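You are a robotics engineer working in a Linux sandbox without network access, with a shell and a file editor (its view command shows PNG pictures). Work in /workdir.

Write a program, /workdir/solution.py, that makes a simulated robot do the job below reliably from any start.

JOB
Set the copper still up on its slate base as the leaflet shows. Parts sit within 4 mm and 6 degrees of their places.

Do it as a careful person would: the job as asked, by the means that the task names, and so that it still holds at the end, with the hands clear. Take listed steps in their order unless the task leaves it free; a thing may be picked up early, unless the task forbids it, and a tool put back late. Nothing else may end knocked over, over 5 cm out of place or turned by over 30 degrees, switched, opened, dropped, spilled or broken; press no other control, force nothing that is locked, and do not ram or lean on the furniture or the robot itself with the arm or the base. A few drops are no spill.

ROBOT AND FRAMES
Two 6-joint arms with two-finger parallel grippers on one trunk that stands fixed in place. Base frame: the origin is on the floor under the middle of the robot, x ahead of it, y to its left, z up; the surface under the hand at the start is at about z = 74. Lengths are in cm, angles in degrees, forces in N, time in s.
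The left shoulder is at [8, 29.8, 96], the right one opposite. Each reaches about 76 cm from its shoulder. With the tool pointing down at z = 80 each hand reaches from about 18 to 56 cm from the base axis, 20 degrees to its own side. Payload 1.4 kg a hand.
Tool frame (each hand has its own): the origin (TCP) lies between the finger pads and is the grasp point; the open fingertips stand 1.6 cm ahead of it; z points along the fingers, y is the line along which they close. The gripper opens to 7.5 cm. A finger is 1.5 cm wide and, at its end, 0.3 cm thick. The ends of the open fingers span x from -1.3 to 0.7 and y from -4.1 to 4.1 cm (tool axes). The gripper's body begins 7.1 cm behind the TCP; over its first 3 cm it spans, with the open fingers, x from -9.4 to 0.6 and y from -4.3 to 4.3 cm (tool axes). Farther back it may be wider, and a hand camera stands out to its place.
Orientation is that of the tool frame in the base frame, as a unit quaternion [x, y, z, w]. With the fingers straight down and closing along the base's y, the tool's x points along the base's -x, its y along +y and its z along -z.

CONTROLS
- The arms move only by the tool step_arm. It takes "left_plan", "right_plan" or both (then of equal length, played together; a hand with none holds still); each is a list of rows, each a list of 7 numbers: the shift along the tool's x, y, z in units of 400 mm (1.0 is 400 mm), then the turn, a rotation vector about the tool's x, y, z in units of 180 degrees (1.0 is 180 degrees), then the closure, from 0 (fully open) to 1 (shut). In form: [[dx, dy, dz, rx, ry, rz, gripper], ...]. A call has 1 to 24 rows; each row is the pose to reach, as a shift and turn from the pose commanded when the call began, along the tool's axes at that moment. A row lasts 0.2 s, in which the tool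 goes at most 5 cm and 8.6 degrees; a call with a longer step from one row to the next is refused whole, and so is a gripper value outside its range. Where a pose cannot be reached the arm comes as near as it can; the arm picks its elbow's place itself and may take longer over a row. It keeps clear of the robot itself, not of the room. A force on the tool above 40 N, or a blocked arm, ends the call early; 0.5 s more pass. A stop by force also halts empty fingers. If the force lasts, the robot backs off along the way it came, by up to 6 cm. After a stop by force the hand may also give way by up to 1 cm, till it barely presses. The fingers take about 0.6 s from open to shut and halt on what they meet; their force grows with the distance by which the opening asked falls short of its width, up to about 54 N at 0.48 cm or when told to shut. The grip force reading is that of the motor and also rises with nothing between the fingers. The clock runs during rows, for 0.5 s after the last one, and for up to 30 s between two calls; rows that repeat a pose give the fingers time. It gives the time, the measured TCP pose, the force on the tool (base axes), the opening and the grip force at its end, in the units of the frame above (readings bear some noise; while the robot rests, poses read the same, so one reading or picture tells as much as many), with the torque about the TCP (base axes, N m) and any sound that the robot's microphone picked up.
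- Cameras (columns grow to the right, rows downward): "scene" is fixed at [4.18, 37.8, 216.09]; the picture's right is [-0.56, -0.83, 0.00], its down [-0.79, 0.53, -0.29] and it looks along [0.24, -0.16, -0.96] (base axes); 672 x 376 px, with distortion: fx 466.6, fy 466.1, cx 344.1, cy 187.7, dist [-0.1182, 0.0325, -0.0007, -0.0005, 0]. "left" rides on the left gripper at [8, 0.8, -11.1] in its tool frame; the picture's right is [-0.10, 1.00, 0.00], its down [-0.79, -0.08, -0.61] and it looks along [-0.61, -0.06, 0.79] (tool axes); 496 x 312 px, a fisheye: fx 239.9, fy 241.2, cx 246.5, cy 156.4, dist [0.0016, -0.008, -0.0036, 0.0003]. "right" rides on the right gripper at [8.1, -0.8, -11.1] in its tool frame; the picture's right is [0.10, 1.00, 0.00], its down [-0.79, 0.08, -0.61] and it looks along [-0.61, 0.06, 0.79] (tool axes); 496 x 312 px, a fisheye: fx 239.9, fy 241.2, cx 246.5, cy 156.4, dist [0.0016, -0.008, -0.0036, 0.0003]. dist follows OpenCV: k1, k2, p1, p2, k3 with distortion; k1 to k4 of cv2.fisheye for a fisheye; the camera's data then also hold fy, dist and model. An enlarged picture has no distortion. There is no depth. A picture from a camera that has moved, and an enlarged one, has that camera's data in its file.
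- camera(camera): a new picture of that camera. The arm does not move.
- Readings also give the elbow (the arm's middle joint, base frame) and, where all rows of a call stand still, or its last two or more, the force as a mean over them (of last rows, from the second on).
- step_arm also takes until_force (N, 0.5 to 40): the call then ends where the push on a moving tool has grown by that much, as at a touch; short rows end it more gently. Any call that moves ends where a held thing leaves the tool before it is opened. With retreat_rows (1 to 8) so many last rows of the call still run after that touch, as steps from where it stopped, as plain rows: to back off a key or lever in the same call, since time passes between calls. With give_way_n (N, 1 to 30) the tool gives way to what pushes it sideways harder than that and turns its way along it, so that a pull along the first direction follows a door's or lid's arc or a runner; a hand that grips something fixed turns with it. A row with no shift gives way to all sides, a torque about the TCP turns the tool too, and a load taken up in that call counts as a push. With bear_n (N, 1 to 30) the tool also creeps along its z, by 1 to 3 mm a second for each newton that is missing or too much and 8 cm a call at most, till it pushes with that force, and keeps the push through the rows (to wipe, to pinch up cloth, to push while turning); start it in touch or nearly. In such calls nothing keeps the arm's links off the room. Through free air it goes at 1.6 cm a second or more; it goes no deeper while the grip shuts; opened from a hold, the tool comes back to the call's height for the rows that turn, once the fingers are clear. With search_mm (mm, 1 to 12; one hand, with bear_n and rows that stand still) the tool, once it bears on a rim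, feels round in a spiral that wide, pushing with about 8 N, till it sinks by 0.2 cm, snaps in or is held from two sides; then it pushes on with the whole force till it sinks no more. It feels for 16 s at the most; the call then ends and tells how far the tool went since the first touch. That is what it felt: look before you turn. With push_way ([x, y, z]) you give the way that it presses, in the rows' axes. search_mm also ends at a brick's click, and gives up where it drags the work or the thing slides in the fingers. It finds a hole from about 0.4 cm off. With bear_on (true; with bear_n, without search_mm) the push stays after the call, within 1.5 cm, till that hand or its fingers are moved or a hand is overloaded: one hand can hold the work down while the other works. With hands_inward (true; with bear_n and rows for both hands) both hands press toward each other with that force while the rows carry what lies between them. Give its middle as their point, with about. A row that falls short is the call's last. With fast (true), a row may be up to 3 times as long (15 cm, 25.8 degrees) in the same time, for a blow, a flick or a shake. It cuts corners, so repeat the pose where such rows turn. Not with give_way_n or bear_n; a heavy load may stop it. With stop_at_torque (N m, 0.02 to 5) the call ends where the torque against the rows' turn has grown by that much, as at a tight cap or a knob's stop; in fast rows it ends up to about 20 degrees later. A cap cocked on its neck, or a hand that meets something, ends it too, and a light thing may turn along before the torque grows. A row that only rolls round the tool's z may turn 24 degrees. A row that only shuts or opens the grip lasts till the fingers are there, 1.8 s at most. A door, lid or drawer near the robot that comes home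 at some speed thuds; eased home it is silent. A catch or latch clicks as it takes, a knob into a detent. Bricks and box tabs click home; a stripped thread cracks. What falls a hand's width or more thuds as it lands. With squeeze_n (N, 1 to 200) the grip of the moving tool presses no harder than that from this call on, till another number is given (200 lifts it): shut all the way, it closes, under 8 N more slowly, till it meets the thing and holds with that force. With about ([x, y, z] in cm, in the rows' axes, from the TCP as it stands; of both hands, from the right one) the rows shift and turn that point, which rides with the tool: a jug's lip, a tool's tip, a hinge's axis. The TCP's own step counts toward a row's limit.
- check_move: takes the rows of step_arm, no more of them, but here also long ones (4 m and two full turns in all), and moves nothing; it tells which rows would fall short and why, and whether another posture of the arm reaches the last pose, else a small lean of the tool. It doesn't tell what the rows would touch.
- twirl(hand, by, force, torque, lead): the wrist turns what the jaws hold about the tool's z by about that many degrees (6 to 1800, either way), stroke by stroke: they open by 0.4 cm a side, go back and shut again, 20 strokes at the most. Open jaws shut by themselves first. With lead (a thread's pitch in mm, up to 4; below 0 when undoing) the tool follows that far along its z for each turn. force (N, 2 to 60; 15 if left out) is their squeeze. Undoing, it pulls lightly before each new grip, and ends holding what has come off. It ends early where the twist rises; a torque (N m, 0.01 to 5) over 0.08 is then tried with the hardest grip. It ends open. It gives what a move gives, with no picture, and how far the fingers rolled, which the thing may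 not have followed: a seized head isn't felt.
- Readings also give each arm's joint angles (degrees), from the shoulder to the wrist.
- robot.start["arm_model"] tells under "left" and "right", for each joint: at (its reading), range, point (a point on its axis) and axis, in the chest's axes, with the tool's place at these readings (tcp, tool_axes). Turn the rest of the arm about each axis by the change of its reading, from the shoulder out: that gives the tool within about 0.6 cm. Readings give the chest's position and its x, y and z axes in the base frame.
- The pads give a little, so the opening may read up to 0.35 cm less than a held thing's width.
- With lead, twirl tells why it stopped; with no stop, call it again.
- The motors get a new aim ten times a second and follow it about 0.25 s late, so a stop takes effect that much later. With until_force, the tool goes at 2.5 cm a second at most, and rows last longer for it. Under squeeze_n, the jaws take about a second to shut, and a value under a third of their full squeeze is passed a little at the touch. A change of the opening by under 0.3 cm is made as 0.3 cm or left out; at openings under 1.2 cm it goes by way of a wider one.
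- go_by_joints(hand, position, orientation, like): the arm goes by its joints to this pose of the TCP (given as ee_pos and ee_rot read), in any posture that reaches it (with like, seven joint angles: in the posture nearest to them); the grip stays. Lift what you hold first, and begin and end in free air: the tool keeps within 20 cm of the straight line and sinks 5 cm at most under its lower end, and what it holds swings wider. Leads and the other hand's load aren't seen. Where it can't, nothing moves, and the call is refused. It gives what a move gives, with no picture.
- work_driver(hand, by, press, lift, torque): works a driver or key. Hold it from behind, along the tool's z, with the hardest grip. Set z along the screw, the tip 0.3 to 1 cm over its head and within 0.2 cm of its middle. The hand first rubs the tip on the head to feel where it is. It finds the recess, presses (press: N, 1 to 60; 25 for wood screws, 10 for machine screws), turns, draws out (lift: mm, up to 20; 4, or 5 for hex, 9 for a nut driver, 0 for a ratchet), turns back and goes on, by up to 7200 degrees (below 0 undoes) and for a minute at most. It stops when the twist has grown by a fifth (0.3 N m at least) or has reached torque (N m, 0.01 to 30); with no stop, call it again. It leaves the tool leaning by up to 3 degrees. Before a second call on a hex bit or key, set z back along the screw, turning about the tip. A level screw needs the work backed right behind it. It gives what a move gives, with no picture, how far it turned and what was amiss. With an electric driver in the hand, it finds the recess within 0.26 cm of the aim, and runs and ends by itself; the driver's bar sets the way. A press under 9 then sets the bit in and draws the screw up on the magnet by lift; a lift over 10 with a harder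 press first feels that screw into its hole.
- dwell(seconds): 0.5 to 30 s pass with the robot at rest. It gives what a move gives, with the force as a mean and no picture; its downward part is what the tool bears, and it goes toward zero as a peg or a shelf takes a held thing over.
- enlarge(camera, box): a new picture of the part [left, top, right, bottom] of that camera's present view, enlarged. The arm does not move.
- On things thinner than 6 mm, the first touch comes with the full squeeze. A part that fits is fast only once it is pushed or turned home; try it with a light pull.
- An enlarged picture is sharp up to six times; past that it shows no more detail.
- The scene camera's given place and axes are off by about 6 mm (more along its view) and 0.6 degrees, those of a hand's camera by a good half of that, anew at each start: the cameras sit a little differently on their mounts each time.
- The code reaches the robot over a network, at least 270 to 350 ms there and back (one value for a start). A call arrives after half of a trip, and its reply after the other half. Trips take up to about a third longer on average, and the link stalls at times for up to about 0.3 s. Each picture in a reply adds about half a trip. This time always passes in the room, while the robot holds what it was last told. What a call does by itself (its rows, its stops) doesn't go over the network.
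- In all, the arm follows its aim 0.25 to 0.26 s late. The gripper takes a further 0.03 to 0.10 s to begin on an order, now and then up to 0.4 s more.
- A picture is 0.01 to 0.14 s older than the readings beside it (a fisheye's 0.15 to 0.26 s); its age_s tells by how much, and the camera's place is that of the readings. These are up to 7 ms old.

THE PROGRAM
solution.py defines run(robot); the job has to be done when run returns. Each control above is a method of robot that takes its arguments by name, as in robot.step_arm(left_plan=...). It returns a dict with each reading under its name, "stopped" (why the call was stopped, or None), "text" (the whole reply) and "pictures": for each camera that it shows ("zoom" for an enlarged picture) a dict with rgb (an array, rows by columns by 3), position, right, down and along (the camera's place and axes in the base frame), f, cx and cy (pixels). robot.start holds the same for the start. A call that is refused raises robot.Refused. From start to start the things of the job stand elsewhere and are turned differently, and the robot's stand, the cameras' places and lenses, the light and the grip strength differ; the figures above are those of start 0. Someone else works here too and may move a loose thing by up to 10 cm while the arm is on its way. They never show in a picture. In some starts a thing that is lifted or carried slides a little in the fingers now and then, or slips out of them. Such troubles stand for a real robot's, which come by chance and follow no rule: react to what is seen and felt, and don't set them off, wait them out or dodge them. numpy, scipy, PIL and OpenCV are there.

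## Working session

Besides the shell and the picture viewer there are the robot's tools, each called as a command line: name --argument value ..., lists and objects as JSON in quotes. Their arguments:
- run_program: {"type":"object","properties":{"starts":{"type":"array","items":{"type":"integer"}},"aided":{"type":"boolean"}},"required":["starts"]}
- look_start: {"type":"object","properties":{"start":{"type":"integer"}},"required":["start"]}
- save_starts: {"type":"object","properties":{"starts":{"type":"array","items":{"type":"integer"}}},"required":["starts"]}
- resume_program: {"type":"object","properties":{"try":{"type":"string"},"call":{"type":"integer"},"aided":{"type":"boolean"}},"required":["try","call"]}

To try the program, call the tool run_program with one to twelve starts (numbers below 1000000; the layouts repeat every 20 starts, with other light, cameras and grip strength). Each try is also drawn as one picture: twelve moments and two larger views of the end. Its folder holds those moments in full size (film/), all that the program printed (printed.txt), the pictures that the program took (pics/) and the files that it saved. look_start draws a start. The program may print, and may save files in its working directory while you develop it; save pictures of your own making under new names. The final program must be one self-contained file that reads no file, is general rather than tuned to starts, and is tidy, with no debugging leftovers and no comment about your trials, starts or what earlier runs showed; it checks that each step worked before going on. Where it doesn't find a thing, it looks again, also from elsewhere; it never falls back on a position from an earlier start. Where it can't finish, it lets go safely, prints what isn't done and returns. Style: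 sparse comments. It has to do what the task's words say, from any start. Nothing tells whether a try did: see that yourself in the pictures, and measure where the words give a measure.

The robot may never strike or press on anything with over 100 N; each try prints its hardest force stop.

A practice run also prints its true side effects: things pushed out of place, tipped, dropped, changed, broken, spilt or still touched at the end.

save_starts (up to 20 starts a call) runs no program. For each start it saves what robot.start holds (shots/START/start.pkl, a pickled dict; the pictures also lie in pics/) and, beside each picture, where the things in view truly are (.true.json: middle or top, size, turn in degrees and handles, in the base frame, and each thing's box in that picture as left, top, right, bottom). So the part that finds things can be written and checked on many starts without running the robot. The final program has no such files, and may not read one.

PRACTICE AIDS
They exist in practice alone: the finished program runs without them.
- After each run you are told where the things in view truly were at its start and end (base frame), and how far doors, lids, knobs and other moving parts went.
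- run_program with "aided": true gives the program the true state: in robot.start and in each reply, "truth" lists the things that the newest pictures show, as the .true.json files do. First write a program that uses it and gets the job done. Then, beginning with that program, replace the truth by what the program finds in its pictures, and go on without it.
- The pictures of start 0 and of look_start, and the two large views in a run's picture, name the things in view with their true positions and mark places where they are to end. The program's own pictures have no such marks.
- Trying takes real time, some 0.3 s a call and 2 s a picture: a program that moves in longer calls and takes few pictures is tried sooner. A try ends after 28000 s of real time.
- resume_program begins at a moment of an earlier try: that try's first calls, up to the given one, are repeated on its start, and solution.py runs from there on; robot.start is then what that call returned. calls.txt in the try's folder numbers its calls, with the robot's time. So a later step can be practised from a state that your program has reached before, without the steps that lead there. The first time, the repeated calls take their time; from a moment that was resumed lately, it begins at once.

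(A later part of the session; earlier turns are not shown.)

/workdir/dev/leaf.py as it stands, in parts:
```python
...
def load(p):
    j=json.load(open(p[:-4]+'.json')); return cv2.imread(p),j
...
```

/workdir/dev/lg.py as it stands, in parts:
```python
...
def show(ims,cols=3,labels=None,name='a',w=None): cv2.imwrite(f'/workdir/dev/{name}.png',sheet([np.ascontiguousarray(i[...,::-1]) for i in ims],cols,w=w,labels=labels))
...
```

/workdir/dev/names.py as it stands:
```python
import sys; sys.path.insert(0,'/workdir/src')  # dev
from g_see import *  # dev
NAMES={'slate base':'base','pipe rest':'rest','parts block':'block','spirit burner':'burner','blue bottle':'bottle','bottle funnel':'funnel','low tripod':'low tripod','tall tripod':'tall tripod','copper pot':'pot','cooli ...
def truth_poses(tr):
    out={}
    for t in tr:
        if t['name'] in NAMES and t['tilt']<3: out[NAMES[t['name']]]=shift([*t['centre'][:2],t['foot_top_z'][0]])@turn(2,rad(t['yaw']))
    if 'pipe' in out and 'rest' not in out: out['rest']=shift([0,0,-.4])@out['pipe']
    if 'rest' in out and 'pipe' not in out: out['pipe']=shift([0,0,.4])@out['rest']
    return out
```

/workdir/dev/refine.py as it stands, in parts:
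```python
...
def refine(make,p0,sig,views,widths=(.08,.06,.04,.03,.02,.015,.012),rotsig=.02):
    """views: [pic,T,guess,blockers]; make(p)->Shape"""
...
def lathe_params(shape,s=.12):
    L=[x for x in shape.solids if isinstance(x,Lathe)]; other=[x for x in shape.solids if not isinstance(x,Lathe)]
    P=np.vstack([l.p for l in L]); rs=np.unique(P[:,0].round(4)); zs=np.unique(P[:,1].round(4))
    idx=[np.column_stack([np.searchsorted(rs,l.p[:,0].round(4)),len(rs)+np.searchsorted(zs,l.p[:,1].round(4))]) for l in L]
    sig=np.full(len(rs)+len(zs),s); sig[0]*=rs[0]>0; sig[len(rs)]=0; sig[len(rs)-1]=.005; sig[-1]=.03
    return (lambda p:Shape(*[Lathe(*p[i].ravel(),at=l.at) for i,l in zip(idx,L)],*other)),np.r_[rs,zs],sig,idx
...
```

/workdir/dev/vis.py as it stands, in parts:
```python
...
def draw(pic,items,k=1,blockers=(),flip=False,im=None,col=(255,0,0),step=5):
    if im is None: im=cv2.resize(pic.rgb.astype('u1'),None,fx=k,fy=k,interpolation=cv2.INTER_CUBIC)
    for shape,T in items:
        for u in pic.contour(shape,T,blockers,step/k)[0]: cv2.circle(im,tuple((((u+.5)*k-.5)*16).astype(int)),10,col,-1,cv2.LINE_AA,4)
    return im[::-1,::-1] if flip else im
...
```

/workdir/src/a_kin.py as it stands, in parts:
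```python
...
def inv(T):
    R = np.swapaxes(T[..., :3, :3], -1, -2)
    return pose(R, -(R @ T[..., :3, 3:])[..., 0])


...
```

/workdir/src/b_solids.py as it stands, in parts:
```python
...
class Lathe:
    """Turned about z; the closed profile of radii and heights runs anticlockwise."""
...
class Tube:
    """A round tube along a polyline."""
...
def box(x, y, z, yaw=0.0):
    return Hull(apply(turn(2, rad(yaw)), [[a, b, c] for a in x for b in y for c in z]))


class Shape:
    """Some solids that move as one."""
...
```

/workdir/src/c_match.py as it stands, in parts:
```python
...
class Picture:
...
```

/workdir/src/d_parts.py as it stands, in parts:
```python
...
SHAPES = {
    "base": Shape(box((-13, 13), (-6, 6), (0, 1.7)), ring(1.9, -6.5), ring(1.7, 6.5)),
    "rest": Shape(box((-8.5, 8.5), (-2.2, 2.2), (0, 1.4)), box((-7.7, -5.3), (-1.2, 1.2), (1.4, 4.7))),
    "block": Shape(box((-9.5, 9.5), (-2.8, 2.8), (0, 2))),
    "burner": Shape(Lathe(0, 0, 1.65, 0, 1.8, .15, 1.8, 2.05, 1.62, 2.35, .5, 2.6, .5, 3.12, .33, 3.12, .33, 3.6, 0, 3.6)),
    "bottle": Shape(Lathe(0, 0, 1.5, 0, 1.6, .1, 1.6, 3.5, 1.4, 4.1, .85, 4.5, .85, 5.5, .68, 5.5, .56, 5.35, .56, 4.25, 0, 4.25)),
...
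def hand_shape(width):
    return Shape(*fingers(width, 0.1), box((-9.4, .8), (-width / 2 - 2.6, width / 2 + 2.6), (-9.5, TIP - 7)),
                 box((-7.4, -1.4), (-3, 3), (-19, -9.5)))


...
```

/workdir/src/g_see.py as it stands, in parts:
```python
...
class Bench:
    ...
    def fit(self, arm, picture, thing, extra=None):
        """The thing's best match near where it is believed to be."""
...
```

```bash
cd /workdir/dev; cat lg.py vis.py refine.py f2.py; ls ../runs | tail -12; ls ../shots; ls ../shots/0 ../shots/0/pics; python3 -c "
import json
j=json.load(open('/workdir/shots/0/pics/000_scene.true.json'))
j=j if isinstance(j,list) else j['things']
for t in j: print(t)
" | cut -c1-330
```

```text
import pickle,glob,sys
sys.path.insert(0,'/workdir/dev')
from sheet import sheet
import cv2,numpy as np
def rundir(n):
    a=str(n).split('.'); return glob.glob(f'/workdir/runs/{int(a[0]):03d}_start'+(a[1] if len(a)>1 else '*'))[0]
def log(n): return pickle.load(open(rundir(n)+'/log.pkl','rb'))
def pics(n): return [e for e in log(n) if e[0]=='pic']
def show(ims,cols=3,labels=None,name='a',w=None): cv2.imwrite(f'/workdir/dev/{name}.png',sheet([np.ascontiguousarray(i[...,::-1]) for i in ims],cols,w=w,labels=labels))
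if __name__=='__main__':
    P=pics(sys.argv[1]); ix=[int(a) for a in sys.argv[3:]] or range(len(P))
    show([P[i][3]['rgb'] for i in ix],int(sys.argv[2]),[f'{i} {P[i][2]}' for i in ix])
from lg import *
sys.path.insert(0,'/workdir/src')
from c_match import *
np.set_printoptions(precision=2,suppress=True,linewidth=200)
def rot(v): return Rotation.from_rotvec(v).as_matrix()
E={'left':(rot(np.radians([4.5,2.1,-2.1])),np.array([0,.4,-.9])),'right':(rot(np.radians([-.4,-2.2,.3])),np.array([-.2,.3,-.1]))}
def cam0(e):
    p=e[3];h=e[1];C=np.array([p['right'],p['down'],p['along']]);tcp=np.array(e[4][h+'_ee_pos'])
    return pose(E[h][0]@C.T, tcp+E[h][1]+E[h][0]@(p['position']-tcp))
def draw(pic,items,k=1,blockers=(),flip=False,im=None,col=(255,0,0),step=5):
    if im is None: im=cv2.resize(pic.rgb.astype('u1'),None,fx=k,fy=k,interpolation=cv2.INTER_CUBIC)
    for shape,T in items:
        for u in pic.contour(shape,T,blockers,step/k)[0]: cv2.circle(im,tuple((((u+.5)*k-.5)*16).astype(int)),10,col,-1,cv2.LINE_AA,4)
    return im[::-1,::-1] if flip else im
def true_pose(e,name):
    T={t['name']:t for t in e[5]}
    if name in('heat','cool'):
        b=T['slate base']; return shift([*b['centre'][:2],74])@turn(2,rad(b['yaw']))@shift([6.5 if name=='cool' else -6.5,0,0])
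    if name not in T: return None
    t=T[name]; return shift([*t['centre'][:2],74])@turn(2,rad(t['yaw']))
from vis import *
import b_solids
from scipy.spatial import cKDTree
_sp=b_solids.spread; tape=[]; mode=[None,0]
def sp(l,s):
    if mode[0]=='play': mode[1]+=1; return tape[mode[1]-1]
    r=_sp(l,s)
    if mode[0]=='rec': tape.append(r)
    return r
b_solids.spread=sp
def refine(make,p0,sig,views,widths=(.08,.06,.04,.03,.02,.015,.012),rotsig=.02):
    """views: [pic,T,guess,blockers]; make(p)->Shape"""
    p=np.array(p0,float); p0=p.copy(); sig=np.array(sig,float); m=len(p); free=np.nonzero(sig>0)[0]; dl=.002
    for wd in widths:
        sh=make(p); pert=[make(p+dl*np.eye(m)[j]) for j in free]; data=[]
        for v in views:
            pic,T,G,bl=v; sc=pic.scale(sh,T); eye=inv(T)[:3,3]; step=5/sc
            tape.clear(); mode[0]='rec'; rows=sh.outline(eye,step); mode[0]=None
            X=apply(T,rows[:,:3]); ok=pic.shows(X+.03*rows[:,6:]@T[:3,:3].T,bl); rows=rows[ok];X=X[ok]
            t=rows[:,3:6]@T[:3,:3].T; n=unit(t[:,:2]*X[:,2:]-X[:,:2]*t[:,2:])[:,::-1]*[1,-1]
            g=np.column_stack([n,-(n*X[:,:2]).sum(1)/X[:,2]])*pic.f/X[:,2:]; J=np.hstack([np.cross(X-T[:3,3],g),g]); K=np.zeros((len(X),len(free)))
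            for j,s2 in enumerate(pert):
                mode[:]=['play',0]; r2=np.vstack([s.outline(eye,step) for s in s2.solids]); mode[0]=None
                d,i=cKDTree(r2[:,:6]*[1,1,1,.1,.1,.1]).query(rows[:,:6]*[1,1,1,.1,.1,.1])
                K[:,j]=((r2[i,:3]-rows[:,:3])@T[:3,:3].T*g).sum(1)/dl*(d<15*dl)
            w=np.hypot(.6,wd*sc); off,st=pic.crossings(pic.project(X),n,3*w,0); data.append([J,K,off,st,w,np.zeros(6)])
        dp=np.zeros(len(free))
        for it in range(8):
            A=np.diag(1/sig[free]**2); B=-A@(p-p0)[free]; back=[]
            for v,(J,K,off,st,w,x) in zip(views,data):
                r=off-(J@x+K@dp)[:,None]; k=st*np.exp(-.5*(r/w)**2); tot=k.sum(1); ww=tot/(tot+.15)/w**2*.3; tg=(k*off).sum(1)/(tot+1e-9)
                P=np.diag([1/rotsig**2]*3+[.3]*3); H=J.T@(J*ww[:,None])+P; b=J.T@(ww*tg)-P@gap(v[2],v[1]); C=J.T@(K*ww[:,None]); Hi=np.linalg.inv(H)
                A+=K.T@(K*ww[:,None])-C.T@Hi@C; B+=K.T@(ww*tg)-C.T@Hi@b; back.append((Hi,b,C))
            dp=np.linalg.solve(A,B)
            for d,(Hi,b,C) in zip(data,back): d[5]=Hi@(b-C@dp)
        p[free]+=dp
        for v,d in zip(views,data): v[1]=nudge(v[1],d[5])
    sd=np.zeros(m); sd[free]=np.sqrt(np.diag(np.linalg.inv(A)))
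    return p,sd
def lathe_params(shape,s=.12):
    L=[x for x in shape.solids if isinstance(x,Lathe)]; other=[x for x in shape.solids if not isinstance(x,Lathe)]
    P=np.vstack([l.p for l in L]); rs=np.unique(P[:,0].round(4)); zs=np.unique(P[:,1].round(4))
    idx=[np.column_stack([np.searchsorted(rs,l.p[:,0].round(4)),len(rs)+np.searchsorted(zs,l.p[:,1].round(4))]) for l in L]
    sig=np.full(len(rs)+len(zs),s); sig[0]*=rs[0]>0; sig[len(rs)]=0; sig[len(rs)-1]=.005; sig[-1]=.03
    return (lambda p:Shape(*[Lathe(*p[i].ravel(),at=l.at) for i,l in zip(idx,L)],*other)),np.r_[rs,zs],sig,idx
def fmt(p,sd,idx,s=.12): return ' | '.join(', '.join(','.join(('%.2f'%p[k]).rstrip('0').rstrip('.')+('?' if sd[k]>s*.4 else '') for k in v) for v in i) for i in idx)
from refine import *
from shapes0 import S
P=pics(7); ims=[];lab=[]
for n in sys.argv[1:] or S:
    n=[k for k in S if n in k][0]; views=[];ids=[]
    for i,e in enumerate(P):
        if e[2][0]!=n or i in (19,22,38): continue
        pic=Picture(e[3]); G=inv(cam0(e))@true_pose(e,n)@turn(2,rad(30)); ray=unit(G[:3,3])
        ms=[pic.fit(S[n],nudge(G,[0,0,0,*(ray*d)]),np.diag([.015]*3+[1]*3)**2) for d in np.arange(-3,3.1,.75)]
        views.append([pic,max(ms,key=lambda m:m.score).T,G,()]); ids.append(i)
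    make,p0,sig,idx=lathe_params(S[n]); 
    if n in('heat','cool'): sig[len(p0)-3:]=[.3,.2,0]
    p,sd=refine(make,p0,sig,views); sh=make(p)
    print(n,fmt(p,sd,idx))
    for i,v in zip(ids,views):
        m=v[0].fit(sh,v[1],np.diag([.002]*3+[.01]*3)**2); ims.append(draw(v[0],[(sh,v[1])],flip=True,col=(0,255,0),step=7)); lab.append(f'{i} {m.score:.2f}')
show(ims,4,lab,w=496)
009_start0
010_start0
011_start6
012_start0
012_start21
012_start42
013_start0
013_start1
013_start10
013_start12
013_start2
013_start9
0
1
10
11
12
13
14
15
16
17
18
19
2
3
4
5
6
7
8
9
../shots/0:
pics
start.pkl

../shots/0/pics:
000_left.json
000_left.png
000_left.true.json
000_right.json
000_right.png
000_right.true.json
000_scene.json
000_scene.png
000_scene.true.json
{'name': 'slate base', 'centre': [53.5, 6.7, 75.2], 'size': [26.0, 12.0, 2.5], 'yaw': 143.0, 'tilt': 0, 'foot_top_z': [74.0, 76.5], 'box': [318, 108, 357, 184]}
{'name': 'spirit burner', 'centre': [33.3, 41.5, 75.8], 'size': [3.6, 3.6, 3.6], 'yaw': -35.0, 'tilt': 0, 'foot_top_z': [74.0, 77.6], 'box': [273, 249, 285, 262]}
{'name': 'low tripod', 'centre': [45.6, 34.0, 76.7], 'size': [5.9, 5.9, 5.4], 'yaw': 91.0, 'tilt': 0, 'foot_top_z': [74.0, 79.4], 'box': [267, 197, 288, 220]}
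{'name': 'copper pot', 'centre': [48.3, 55.9, 77.3], 'size': [8.6, 8.6, 6.6], 'yaw': -78.0, 'tilt': 0, 'foot_top_z': [74.0, 80.6], 'box': [199, 227, 227, 254]}
{'name': 'steam plate', 'centre': [64.3, 28.6, 75.3], 'size': [4.9, 4.9, 2.7], 'yaw': -153.0, 'tilt': 0, 'foot_top_z': [74.0, 76.7], 'box': [256, 149, 271, 163]}
{'name': 'copper column', 'centre': [36.1, 52.7, 76.9], 'size': [5.7, 5.7, 5.8], 'yaw': 178.0, 'tilt': 0, 'foot_top_z': [74.0, 79.8], 'box': [230, 257, 253, 278]}
{'name': 'lavender basket', 'centre': [54.5, 29.1, 76.2], 'size': [4.9, 4.9, 4.5], 'yaw': 83.0, 'tilt': 0, 'foot_top_z': [74.0, 78.5], 'box': [269, 171, 282, 187]}
{'name': 'copper dome', 'centre': [35.8, 30.5, 76.9], 'size': [5.9, 5.9, 5.8], 'yaw': 87.0, 'tilt': 0, 'foot_top_z': [74.0, 79.8], 'box': [296, 219, 315, 239]}
{'name': 'blue bottle', 'centre': [54.1, -13.7, 76.7], 'size': [3.2, 3.2, 5.5], 'yaw': 143.0, 'tilt': 0, 'foot_top_z': [74.0, 79.5], 'box': [382, 104, 393, 118]}
{'name': 'bottle funnel', 'centre': [44.2, -22.4, 75.6], 'size': [3.7, 3.7, 3.3], 'yaw': 10.0, 'tilt': 0, 'foot_top_z': [74.0, 77.3], 'box': [421, 114, 432, 124]}
{'name': 'tall tripod', 'centre': [32.8, -39.9, 78.9], 'size': [5.9, 5.9, 9.8], 'yaw': 75.0, 'tilt': 0, 'foot_top_z': [74.0, 83.8], 'box': [477, 100, 504, 130]}
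{'name': 'cooling bucket', 'centre': [51.6, -27.7, 77.5], 'size': [5.7, 5.7, 7.0], 'yaw': 74.0, 'tilt': 0, 'foot_top_z': [74.0, 81.0], 'box': [416, 81, 436, 105]}
{'name': 'cooling coil', 'centre': [29.8, -10.6, 78.9], 'size': [4.7, 4.7, 9.8], 'yaw': 115.0, 'tilt': 0, 'foot_top_z': [74.0, 83.8], 'box': [416, 161, 434, 179]}
{'name': 'swan-neck pipe', 'centre': [34.3, 10.6, 78.0], 'size': [14.7, 1.7, 7.2], 'yaw': -97.0, 'tilt': 0, 'foot_top_z': [74.4, 81.6], 'box': [340, 185, 382, 207]}
{'name': 'dial thermometer', 'centre': [52.3, -38.7, 75.3], 'size': [3.2, 3.2, 2.7], 'yaw': -81.0, 'tilt': 0, 'foot_top_z': [74.0, 76.7], 'box': [444, 73, 454, 84]}
{'name': 'parts block', 'centre': [34.0, -25.0, 75.0], 'size': [19.0, 5.6, 2.0], 'yaw': -90.0, 'tilt': 0, 'foot_top_z': [74.0, 76.0], 'box': [422, 118, 478, 163]}
```

View /workdir/dev/leaf.png

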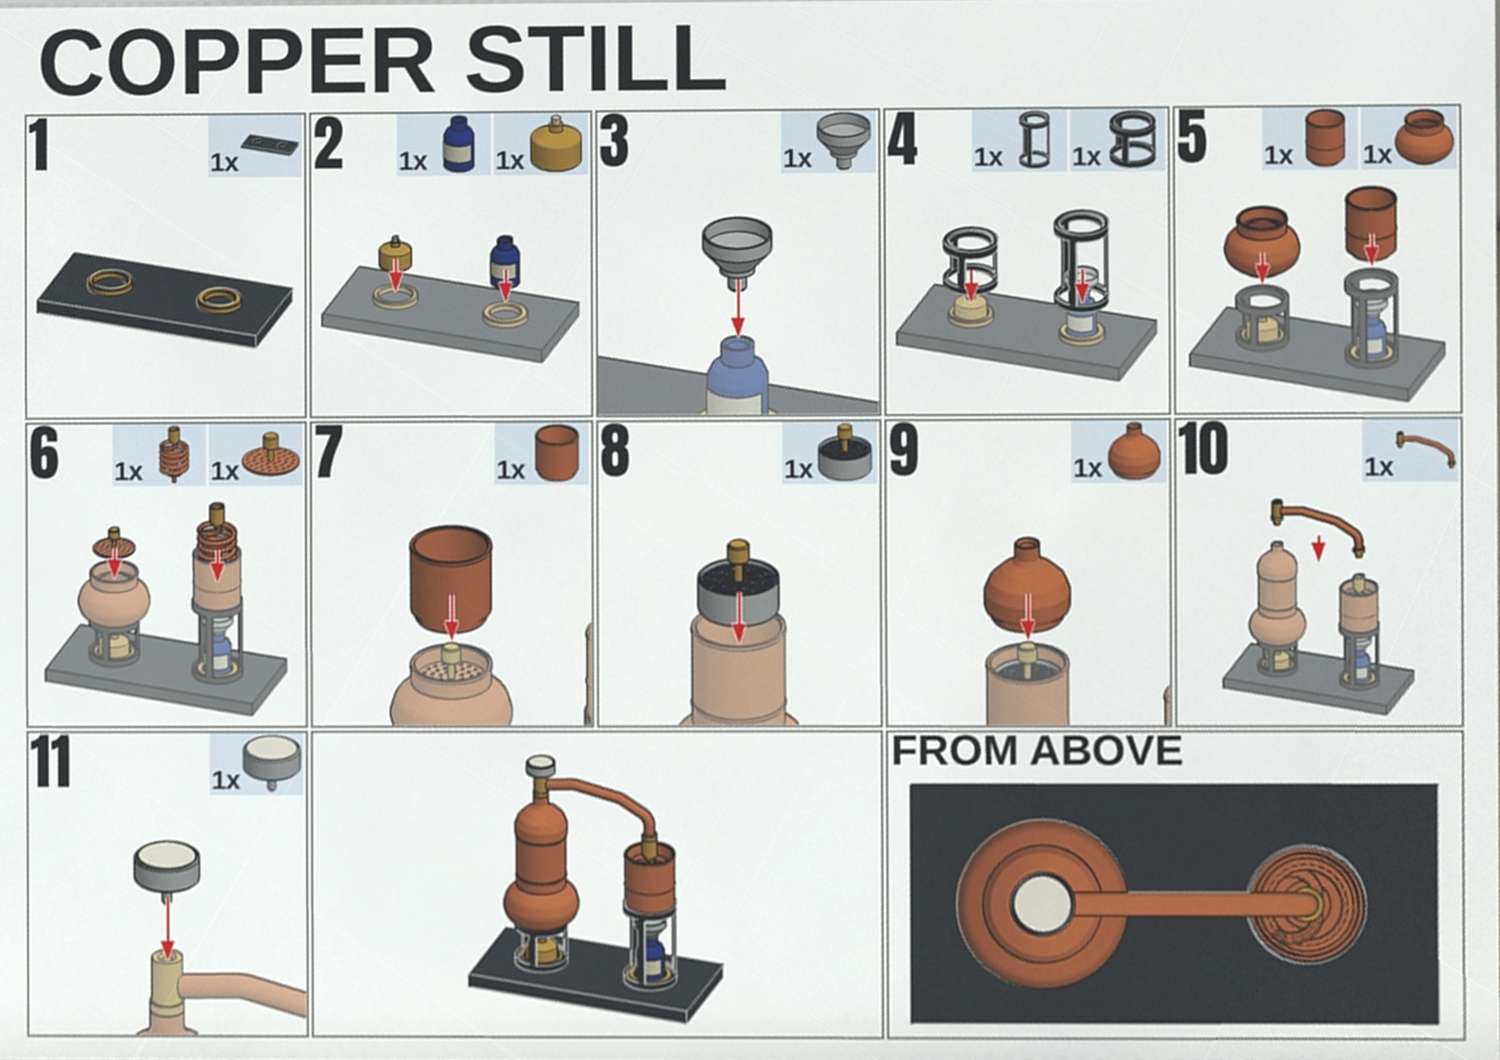

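View /workdir/start0/pics/000_scene.png

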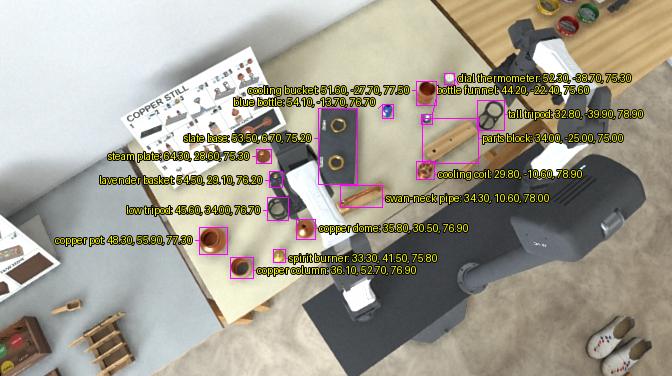

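```bash
cd /workdir/dev; cat > r13.py <<'E'
from refine import *
from names import *
import d_parts
STARTS=(0,1,2,9,10,12)
L=[dict(e,start=s) for s in STARTS for e in log(f'13.{s}')]
def of(name,el=None): return [e for e in L if e['tag'][0]==name and (el is None or e['tag'][1]==el)]
def blockers(e,but):
    back=inv(e['cam'])
    return [(SHAPES[n],back@T) for n,T in e['truth'].items() if n not in but]+[(hand_shape(round(e['width'],1)),back@e['tool'])]
E
rm -f a.png; python3 -c "
from r13 import *
es=of('pipe'); print(len(es))
es=[e for e in es if e['tag'][1]==10][:8]
show([e['shot']['rgb'][::-1,::-1] for e in es],4,[f\"{e['start']} {e['tag']}\" for e in es],w=496)
"
```

```text
28
```

View /workdir/dev/a.png

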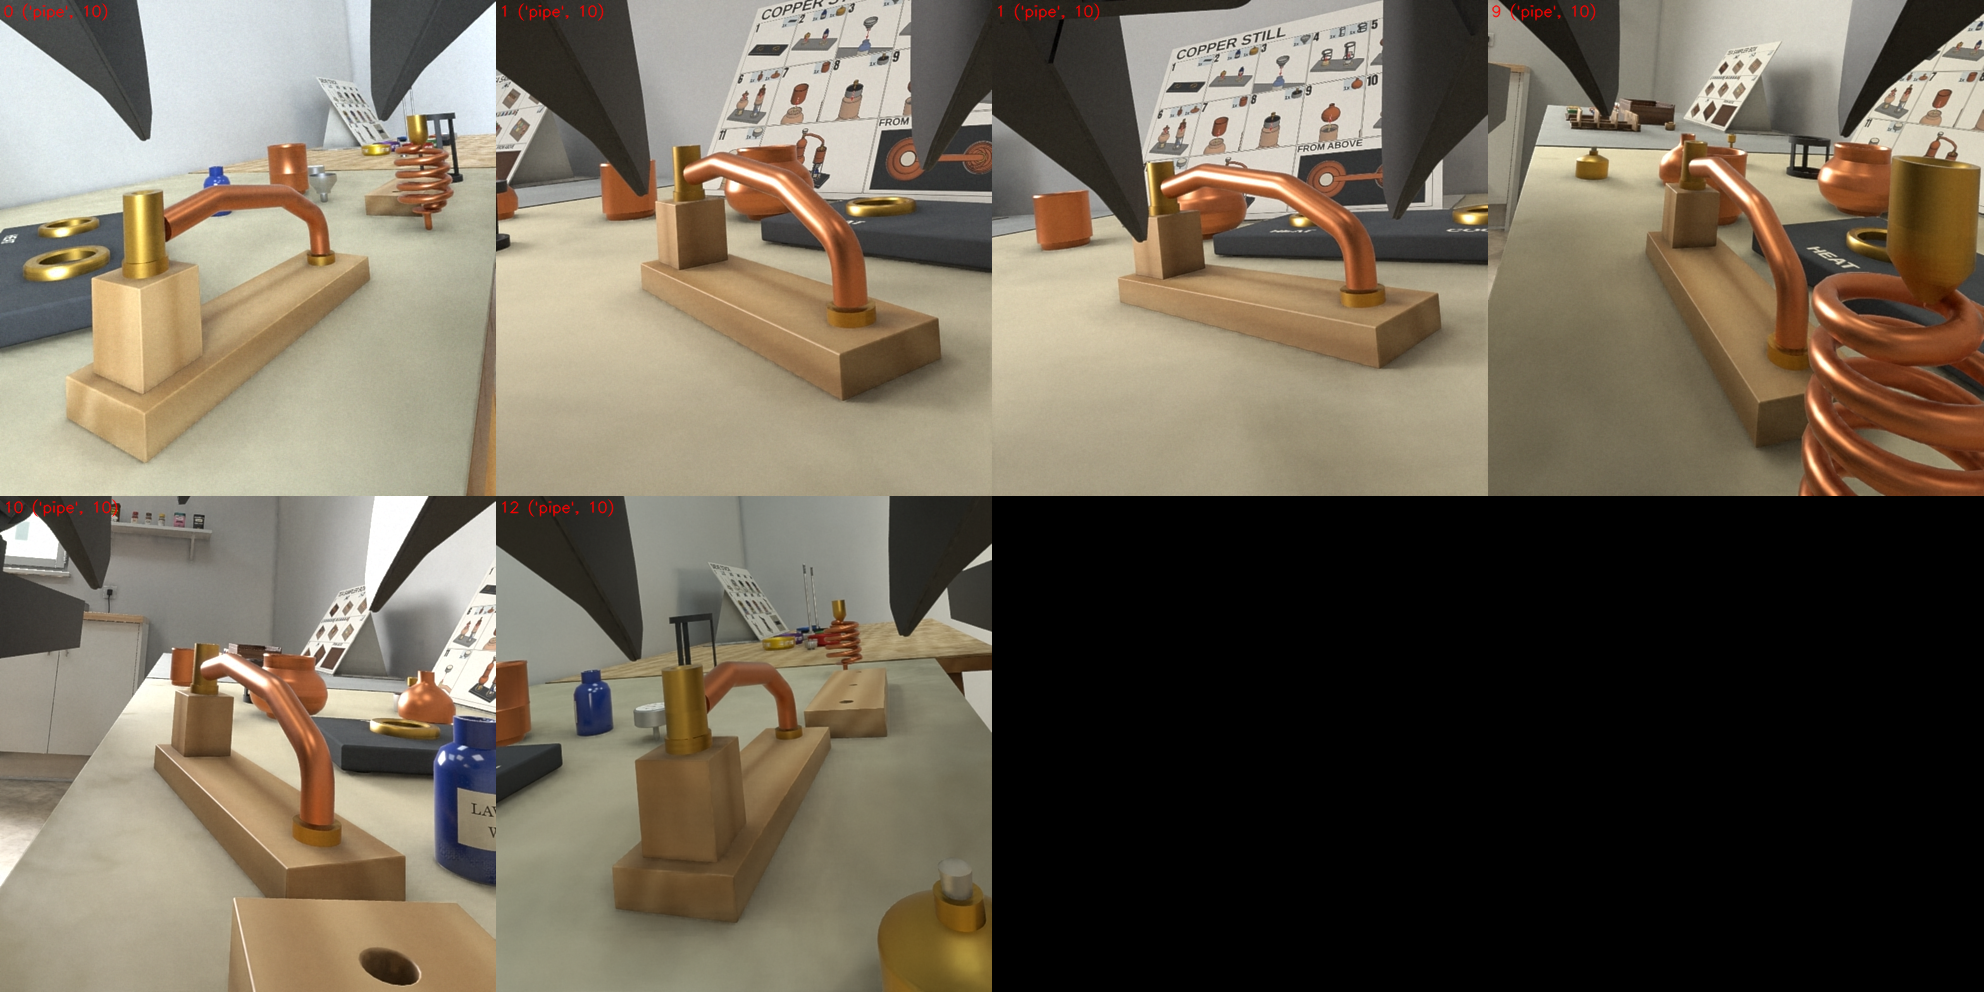

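```bash
cd /workdir/dev; grep -ho '"name": "pipe rest"[^}]*' ../shots/*/pics/*.true.json | head -2; python3 - <<'E'
import json,glob
for f in sorted(glob.glob('/workdir/shots/*/pics/*.true.json')):
    j=json.load(open(f)); j=j if isinstance(j,list) else j['things']
    for t in j:
        if t['name']=='pipe rest': print(t); break
    else: continue
    break
E
cat > p1.py <<'E'
from r13 import *
def make(p):
    rx,ry,rz,px,pz, r0,z0,z1,r1,z2,r2,r3,tr, t1,t2,t3=p[:16]; T=p[16:].reshape(-1,2)
    pts=np.column_stack([T[:,0],0*T[:,0],T[:,1]])
    return Shape(box((-rx,rx),(-ry,ry),(-.4,rz)),box((-6.5-px,-6.5+px),(-px,px),(rz,pz)),
      Lathe(0,pz,r0,pz,r0,z0,r1,z0,r1,z2,r2,z2,r3,z2-.12,r3,z2-1,0,z2-1,at=(-6.5,0,0)),
      Tube(pts,tr),Lathe(0,rz,t1,rz,t1,t2,0,t2,at=(6.5,0,0)))
p0=[8.5,2.2,1,1.3,4.3, .85,4.7,0,.78,7.2,.45,.33,.5, .8,1.4,0, -5.8,5.8,-3.5,6.2,0,5.9,3.5,5,5.8,3.6,6.5,2.4,6.5,1.4]
if __name__=='__main__':
    es=[e for e in of('pipe') if e['tag'][1]!=60]; sh=make(np.array(p0)); ims=[];lab=[]
    for e in es[:12]:
        pic=Picture(e['shot']); G=inv(e['cam'])@e['truth']['pipe']; m=pic.fit(sh,G,np.diag([.01]*3+[.4]*3)**2)
        ims.append(draw(pic,[(sh,m.T)],flip=True,col=(0,255,0))); lab.append(f"{e['start']} {m.score:.2f}")
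    show(ims,4,lab,w=496)
E
rm -f a.png; python3 p1.py
```

```text
"name": "pipe rest", "centre": [35.7, 6.6, 76.3], "size": [17.0, 4.4, 4.7], "yaw": -102.0, "tilt": 0, "foot_top_z": [74.0, 78.7], "box": [103, 56, 207, 106]
"name": "pipe rest", "centre": [35.7, 6.6, 76.3], "size": [17.0, 4.4, 4.7], "yaw": -102.0, "tilt": 0, "foot_top_z": [74.0, 78.7], "box": [265, 80, 368, 130]
{'name': 'pipe rest', 'centre': [35.7, 6.6, 76.3], 'size': [17.0, 4.4, 4.7], 'yaw': -102.0, 'tilt': 0, 'foot_top_z': [74.0, 78.7], 'box': [103, 56, 207, 106]}
```

View /workdir/dev/a.png

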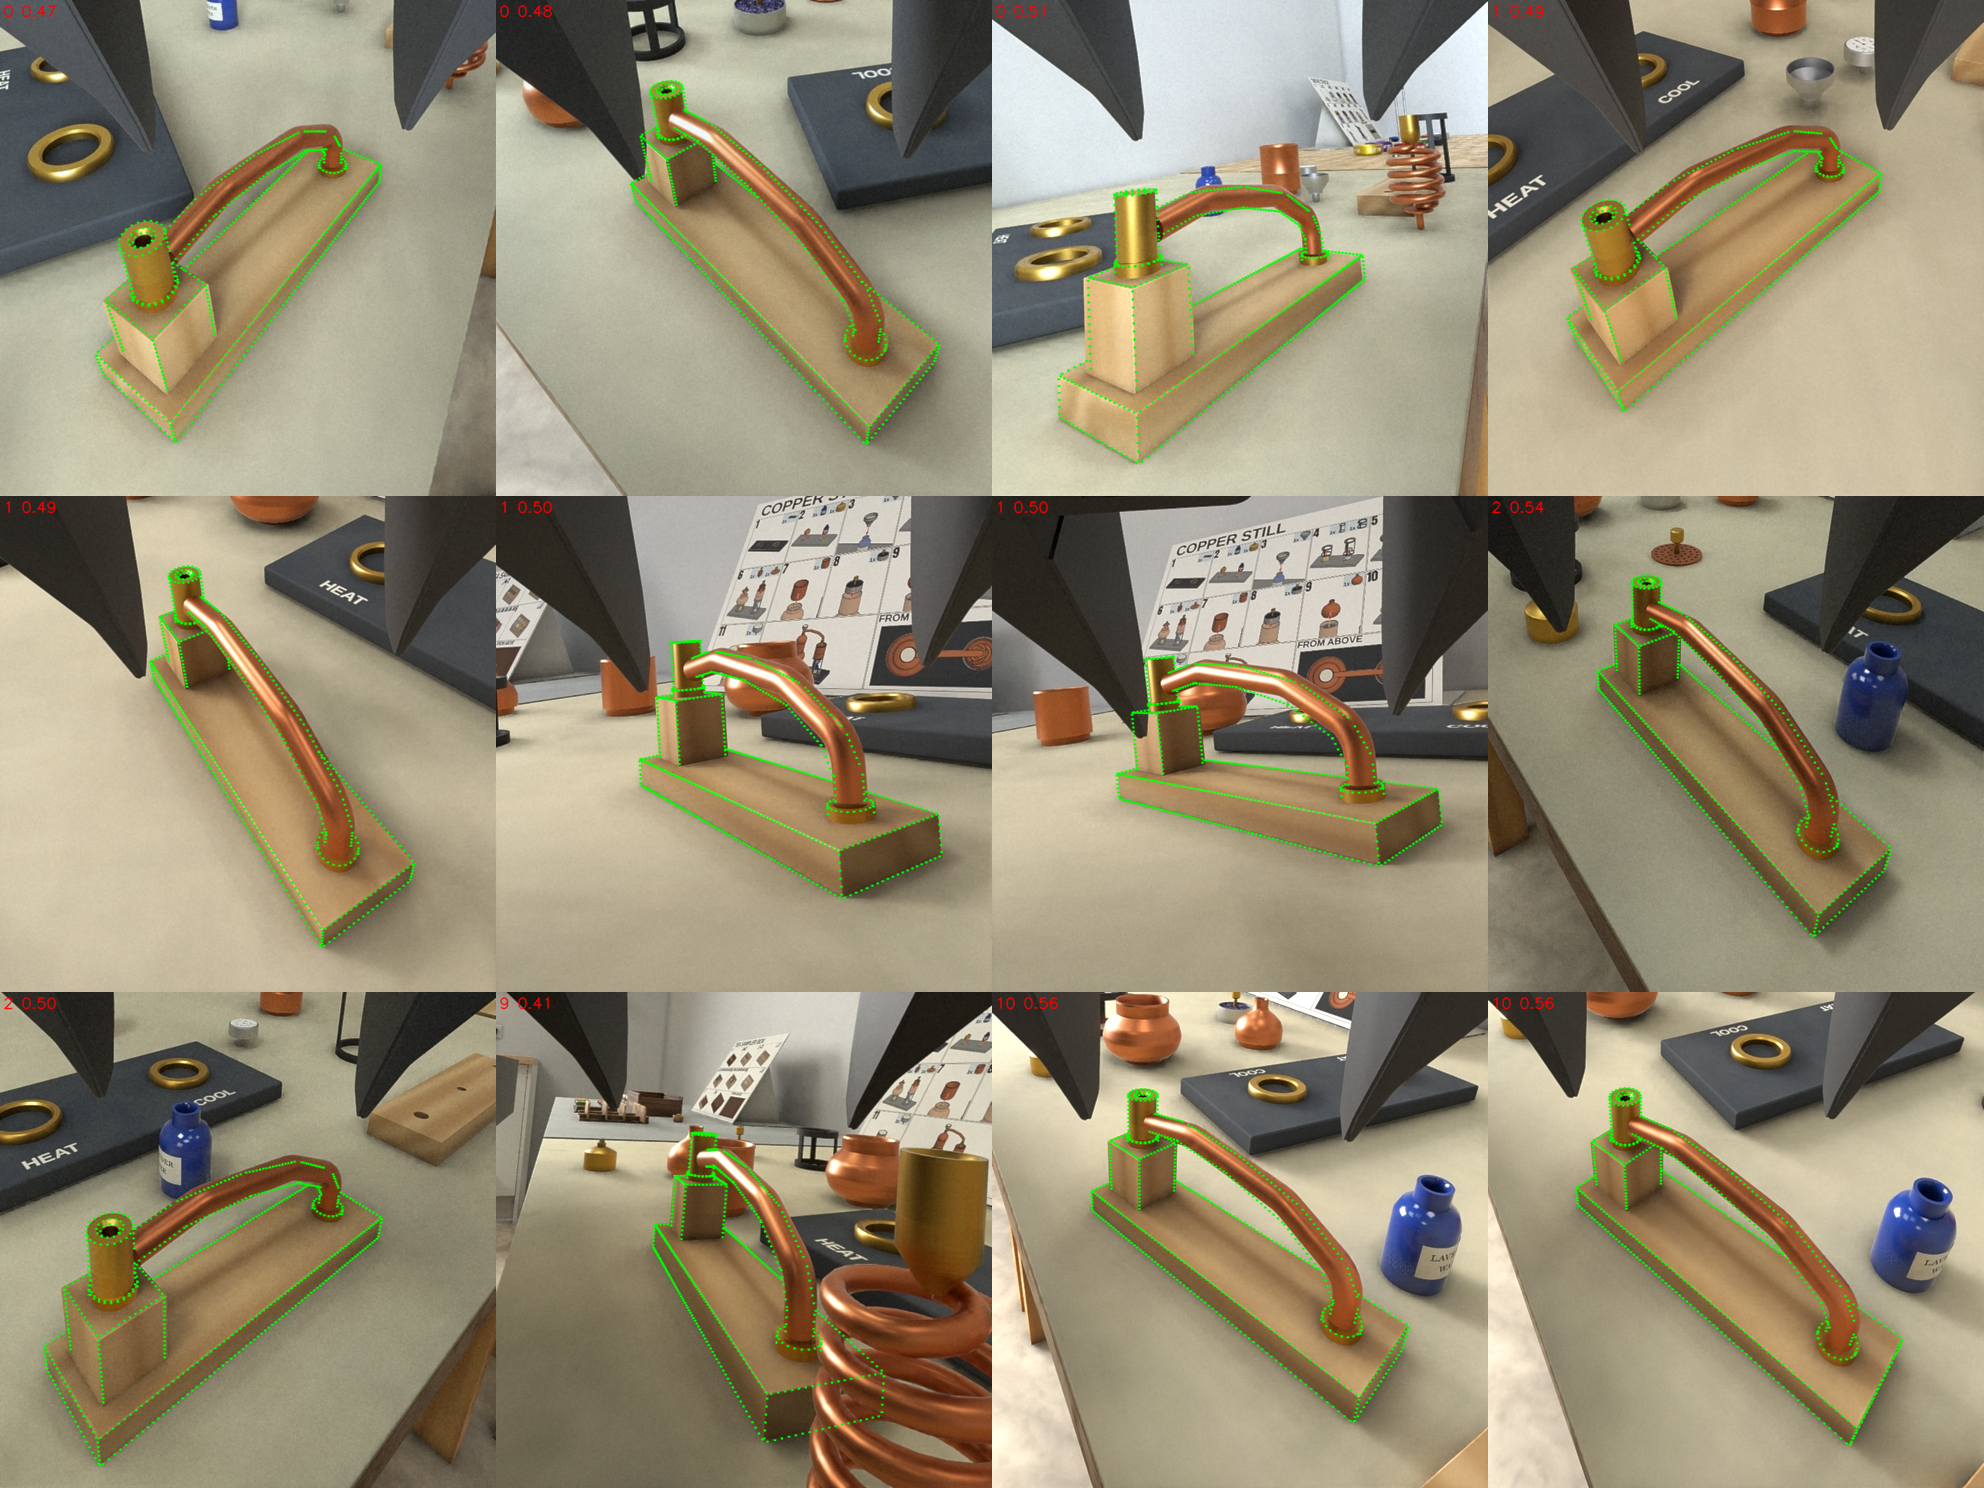

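```bash
cd /workdir/dev; cat > p2.py <<'E'
from p1 import *
es=of('pipe'); p=np.array(p0); p[16:]=[-5.8,5.8,-3.5,6.3,.8,5.9,4.6,4.6,6.1,3.4,6.5,2.4,6.5,1.4]; sh=make(p); views=[]
for e in es:
    pic=Picture(e['shot']); G=inv(e['cam'])@e['truth']['pipe']; bl=blockers(e,('pipe','rest')); m=pic.fit(sh,G,np.diag([.01]*3+[.4]*3)**2,bl)
    views.append([pic,m.T,G,bl])
sig=np.r_[.01,.01,.1,.1,.03, .1,.1,0,.1,.05,.1,.1,.1, .1,.1,0, 0,.3,.5,.3,.8,.3,.5,.3,.3,.3,.05,.3,0,0]
p,sd=refine(make,p,sig,views,widths=(.15,.12,.1,.08,.06,.04,.03,.02,.015)); print(p,sd,sep='\n'); sh=make(p); ims=[];lab=[]
for e,v in zip(es,views):
    if e['tag'][1]==60: continue
    m=v[0].fit(sh,v[1],np.diag([.002]*3+[.01]*3)**2,v[3]); ims.append(draw(v[0],[(sh,v[1])],flip=True,col=(0,255,0),step=7,blockers=v[3])); lab.append(f'{m.score:.2f}')
print(lab); show([ims[i] for i in (0,2,5,6,8,10)],3,w=660)
E
rm -f a.png; time python3 p2.py
```

```text
[ 8.48  2.2   0.95  1.38  4.29  0.85  4.81  0.    0.74  7.19  0.43  0.28  0.58  0.84  1.49  0.   -5.8   5.68 -2.5   6.29  2.83  5.53  3.54  5.22  6.07  3.81  6.5   2.93  6.5   1.4 ]
[0.   0.   0.   0.   0.01 0.   0.01 0.   0.   0.01 0.04 0.01 0.   0.   0.01 0.   0.   0.01 0.03 0.01 0.06 0.01 0.13 0.07 0.02 0.02 0.01 0.04 0.   0.  ]
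['0.75', '0.72', '0.75', '0.79', '0.76', '0.70', '0.74', '0.80', '0.75', '0.63', '0.83', '0.84', '0.80', '0.80', '0.86', '0.79']
real	0m8.827s
user	0m8.324s
sys	0m0.428s
```

View /workdir/dev/a.png

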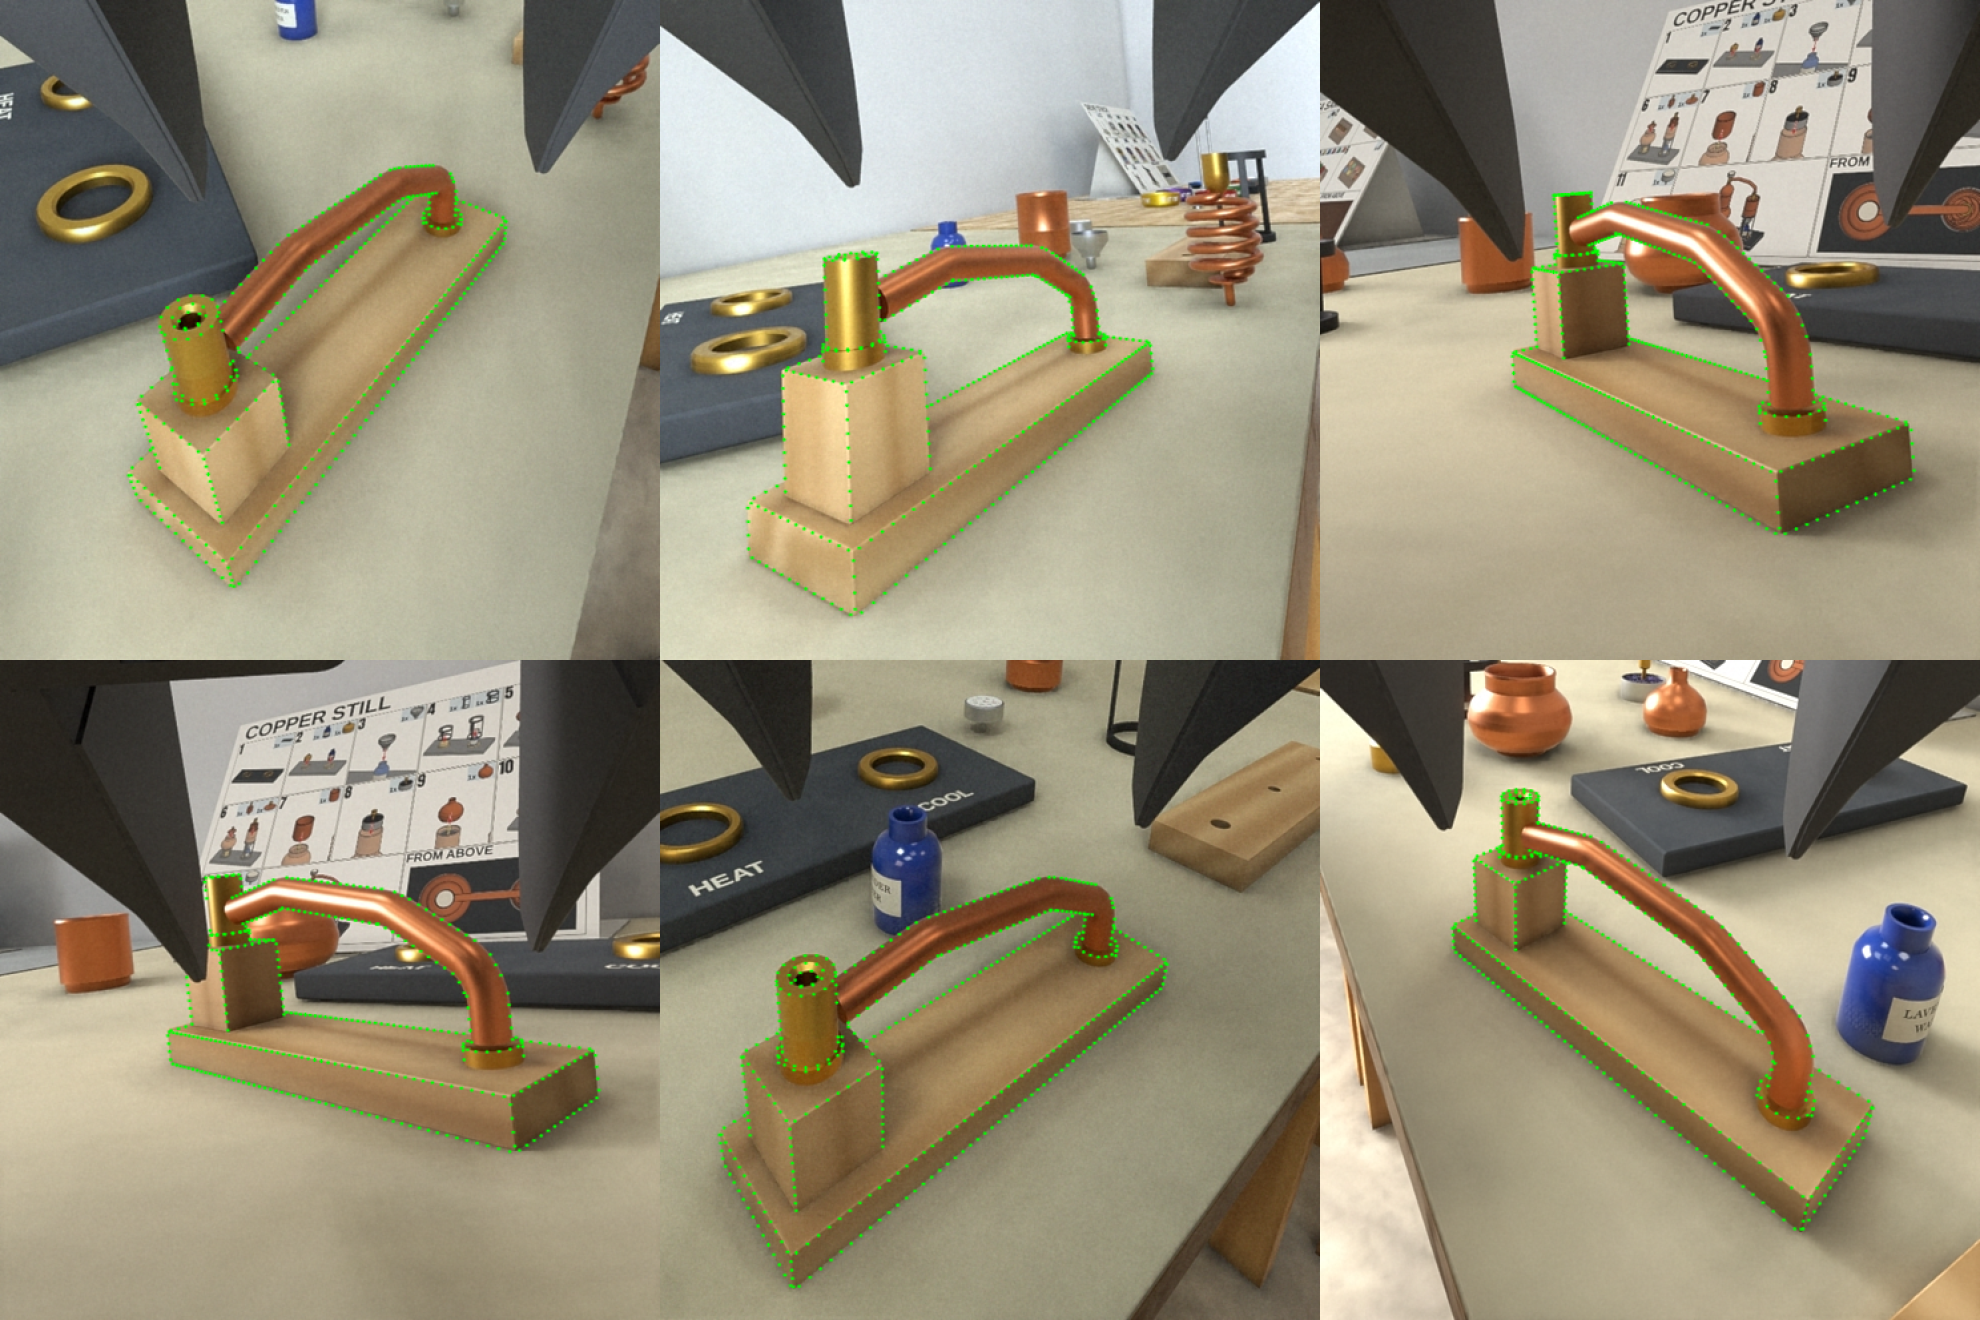

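```bash
cd /workdir/dev; cat > f3.py <<'E'
from r13 import *
def views_of(n,sh,sd=.3):
    views=[];es=[]
    for e in of(n):
        pic=Picture(e['shot']); G=inv(e['cam'])@e['truth'][n]; bl=blockers(e,(n,)); m=pic.fit(sh,G,np.diag([.006]*3+[sd]*3)**2,bl)
        if m.count>200: views.append([pic,m.T,G,bl]); es.append(e)
    return views,es
if __name__=='__main__':
  ims=[];lab=[]
  for n in sys.argv[1:]:
    n=[k for k in SHAPES if n in k][0]; views,es=views_of(n,SHAPES[n])
    make,p0,sig,idx=lathe_params(SHAPES[n],.08)
    p,sd=refine(make,p0,sig,views,widths=(.05,.04,.03,.02,.015,.012),rotsig=.006); sh=make(p)
    sc=[v[0].fit(sh,v[1],np.diag([.002]*3+[.01]*3)**2,v[3]).score for v in views]
    print(n,fmt(p,sd,idx,.08),np.array(sc))
    for el in (45,10):
        for i in [i for i,e in enumerate(es) if e['tag'][1]==el][:2]:
            v=views[i]; ims.append(draw(v[0],[(sh,v[1])],flip=True,col=(0,255,0),step=8,blockers=v[3])); lab.append(f'{es[i]["start"]} {sc[i]:.2f}')
  show(ims,4,lab,w=496)
E
rm -f a.png; time python3 f3.py burner bottle funnel therm
```

```text
burner 0,0, 1.59,0, 1.8,0.12, 1.8,2.01, 1.59,2.19, 0.5,2.57, 0.5,3.08, 0.33,3.08, 0.33,3.57, 0,3.57 [0.63 0.79 0.73 0.69 0.8  0.65 0.79 0.69]
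bottle 0,0, 1.51,0, 1.6,0.03, 1.6,3.52, 1.4,4.12, 0.85,4.51, 0.85,5.51, 0.68,5.51, 0.55,5.34, 0.55,4.25?, 0,4.25? [0.82 0.79 0.79 0.8  0.78 0.82 0.85 0.79 0.7  0.69 0.72]
funnel 0,0, 0.38,0, 0.49,0.12, 0.49,1.12, 0.92,1.12, 0.92,1.44, 1.85,2.54, 1.85,3.38, 1.74,3.38, 1.74,2.56, 0,0.6? [0.78 0.91 0.7  0.83 0.7  0.74 0.69 0.92 0.69 0.73]
thermometer 0,0, 0.12,0, 0.24,0.19, 0.24,1.38, 1.48,1.38, 1.6,1.49, 1.6,2.59, 1.43,2.69, 0,2.69 [0.85 0.91 0.88 0.88 0.76 0.83 0.76 0.53 0.83 0.86 0.78 0.86]
real	0m5.745s
user	0m5.416s
sys	0m0.255s
```

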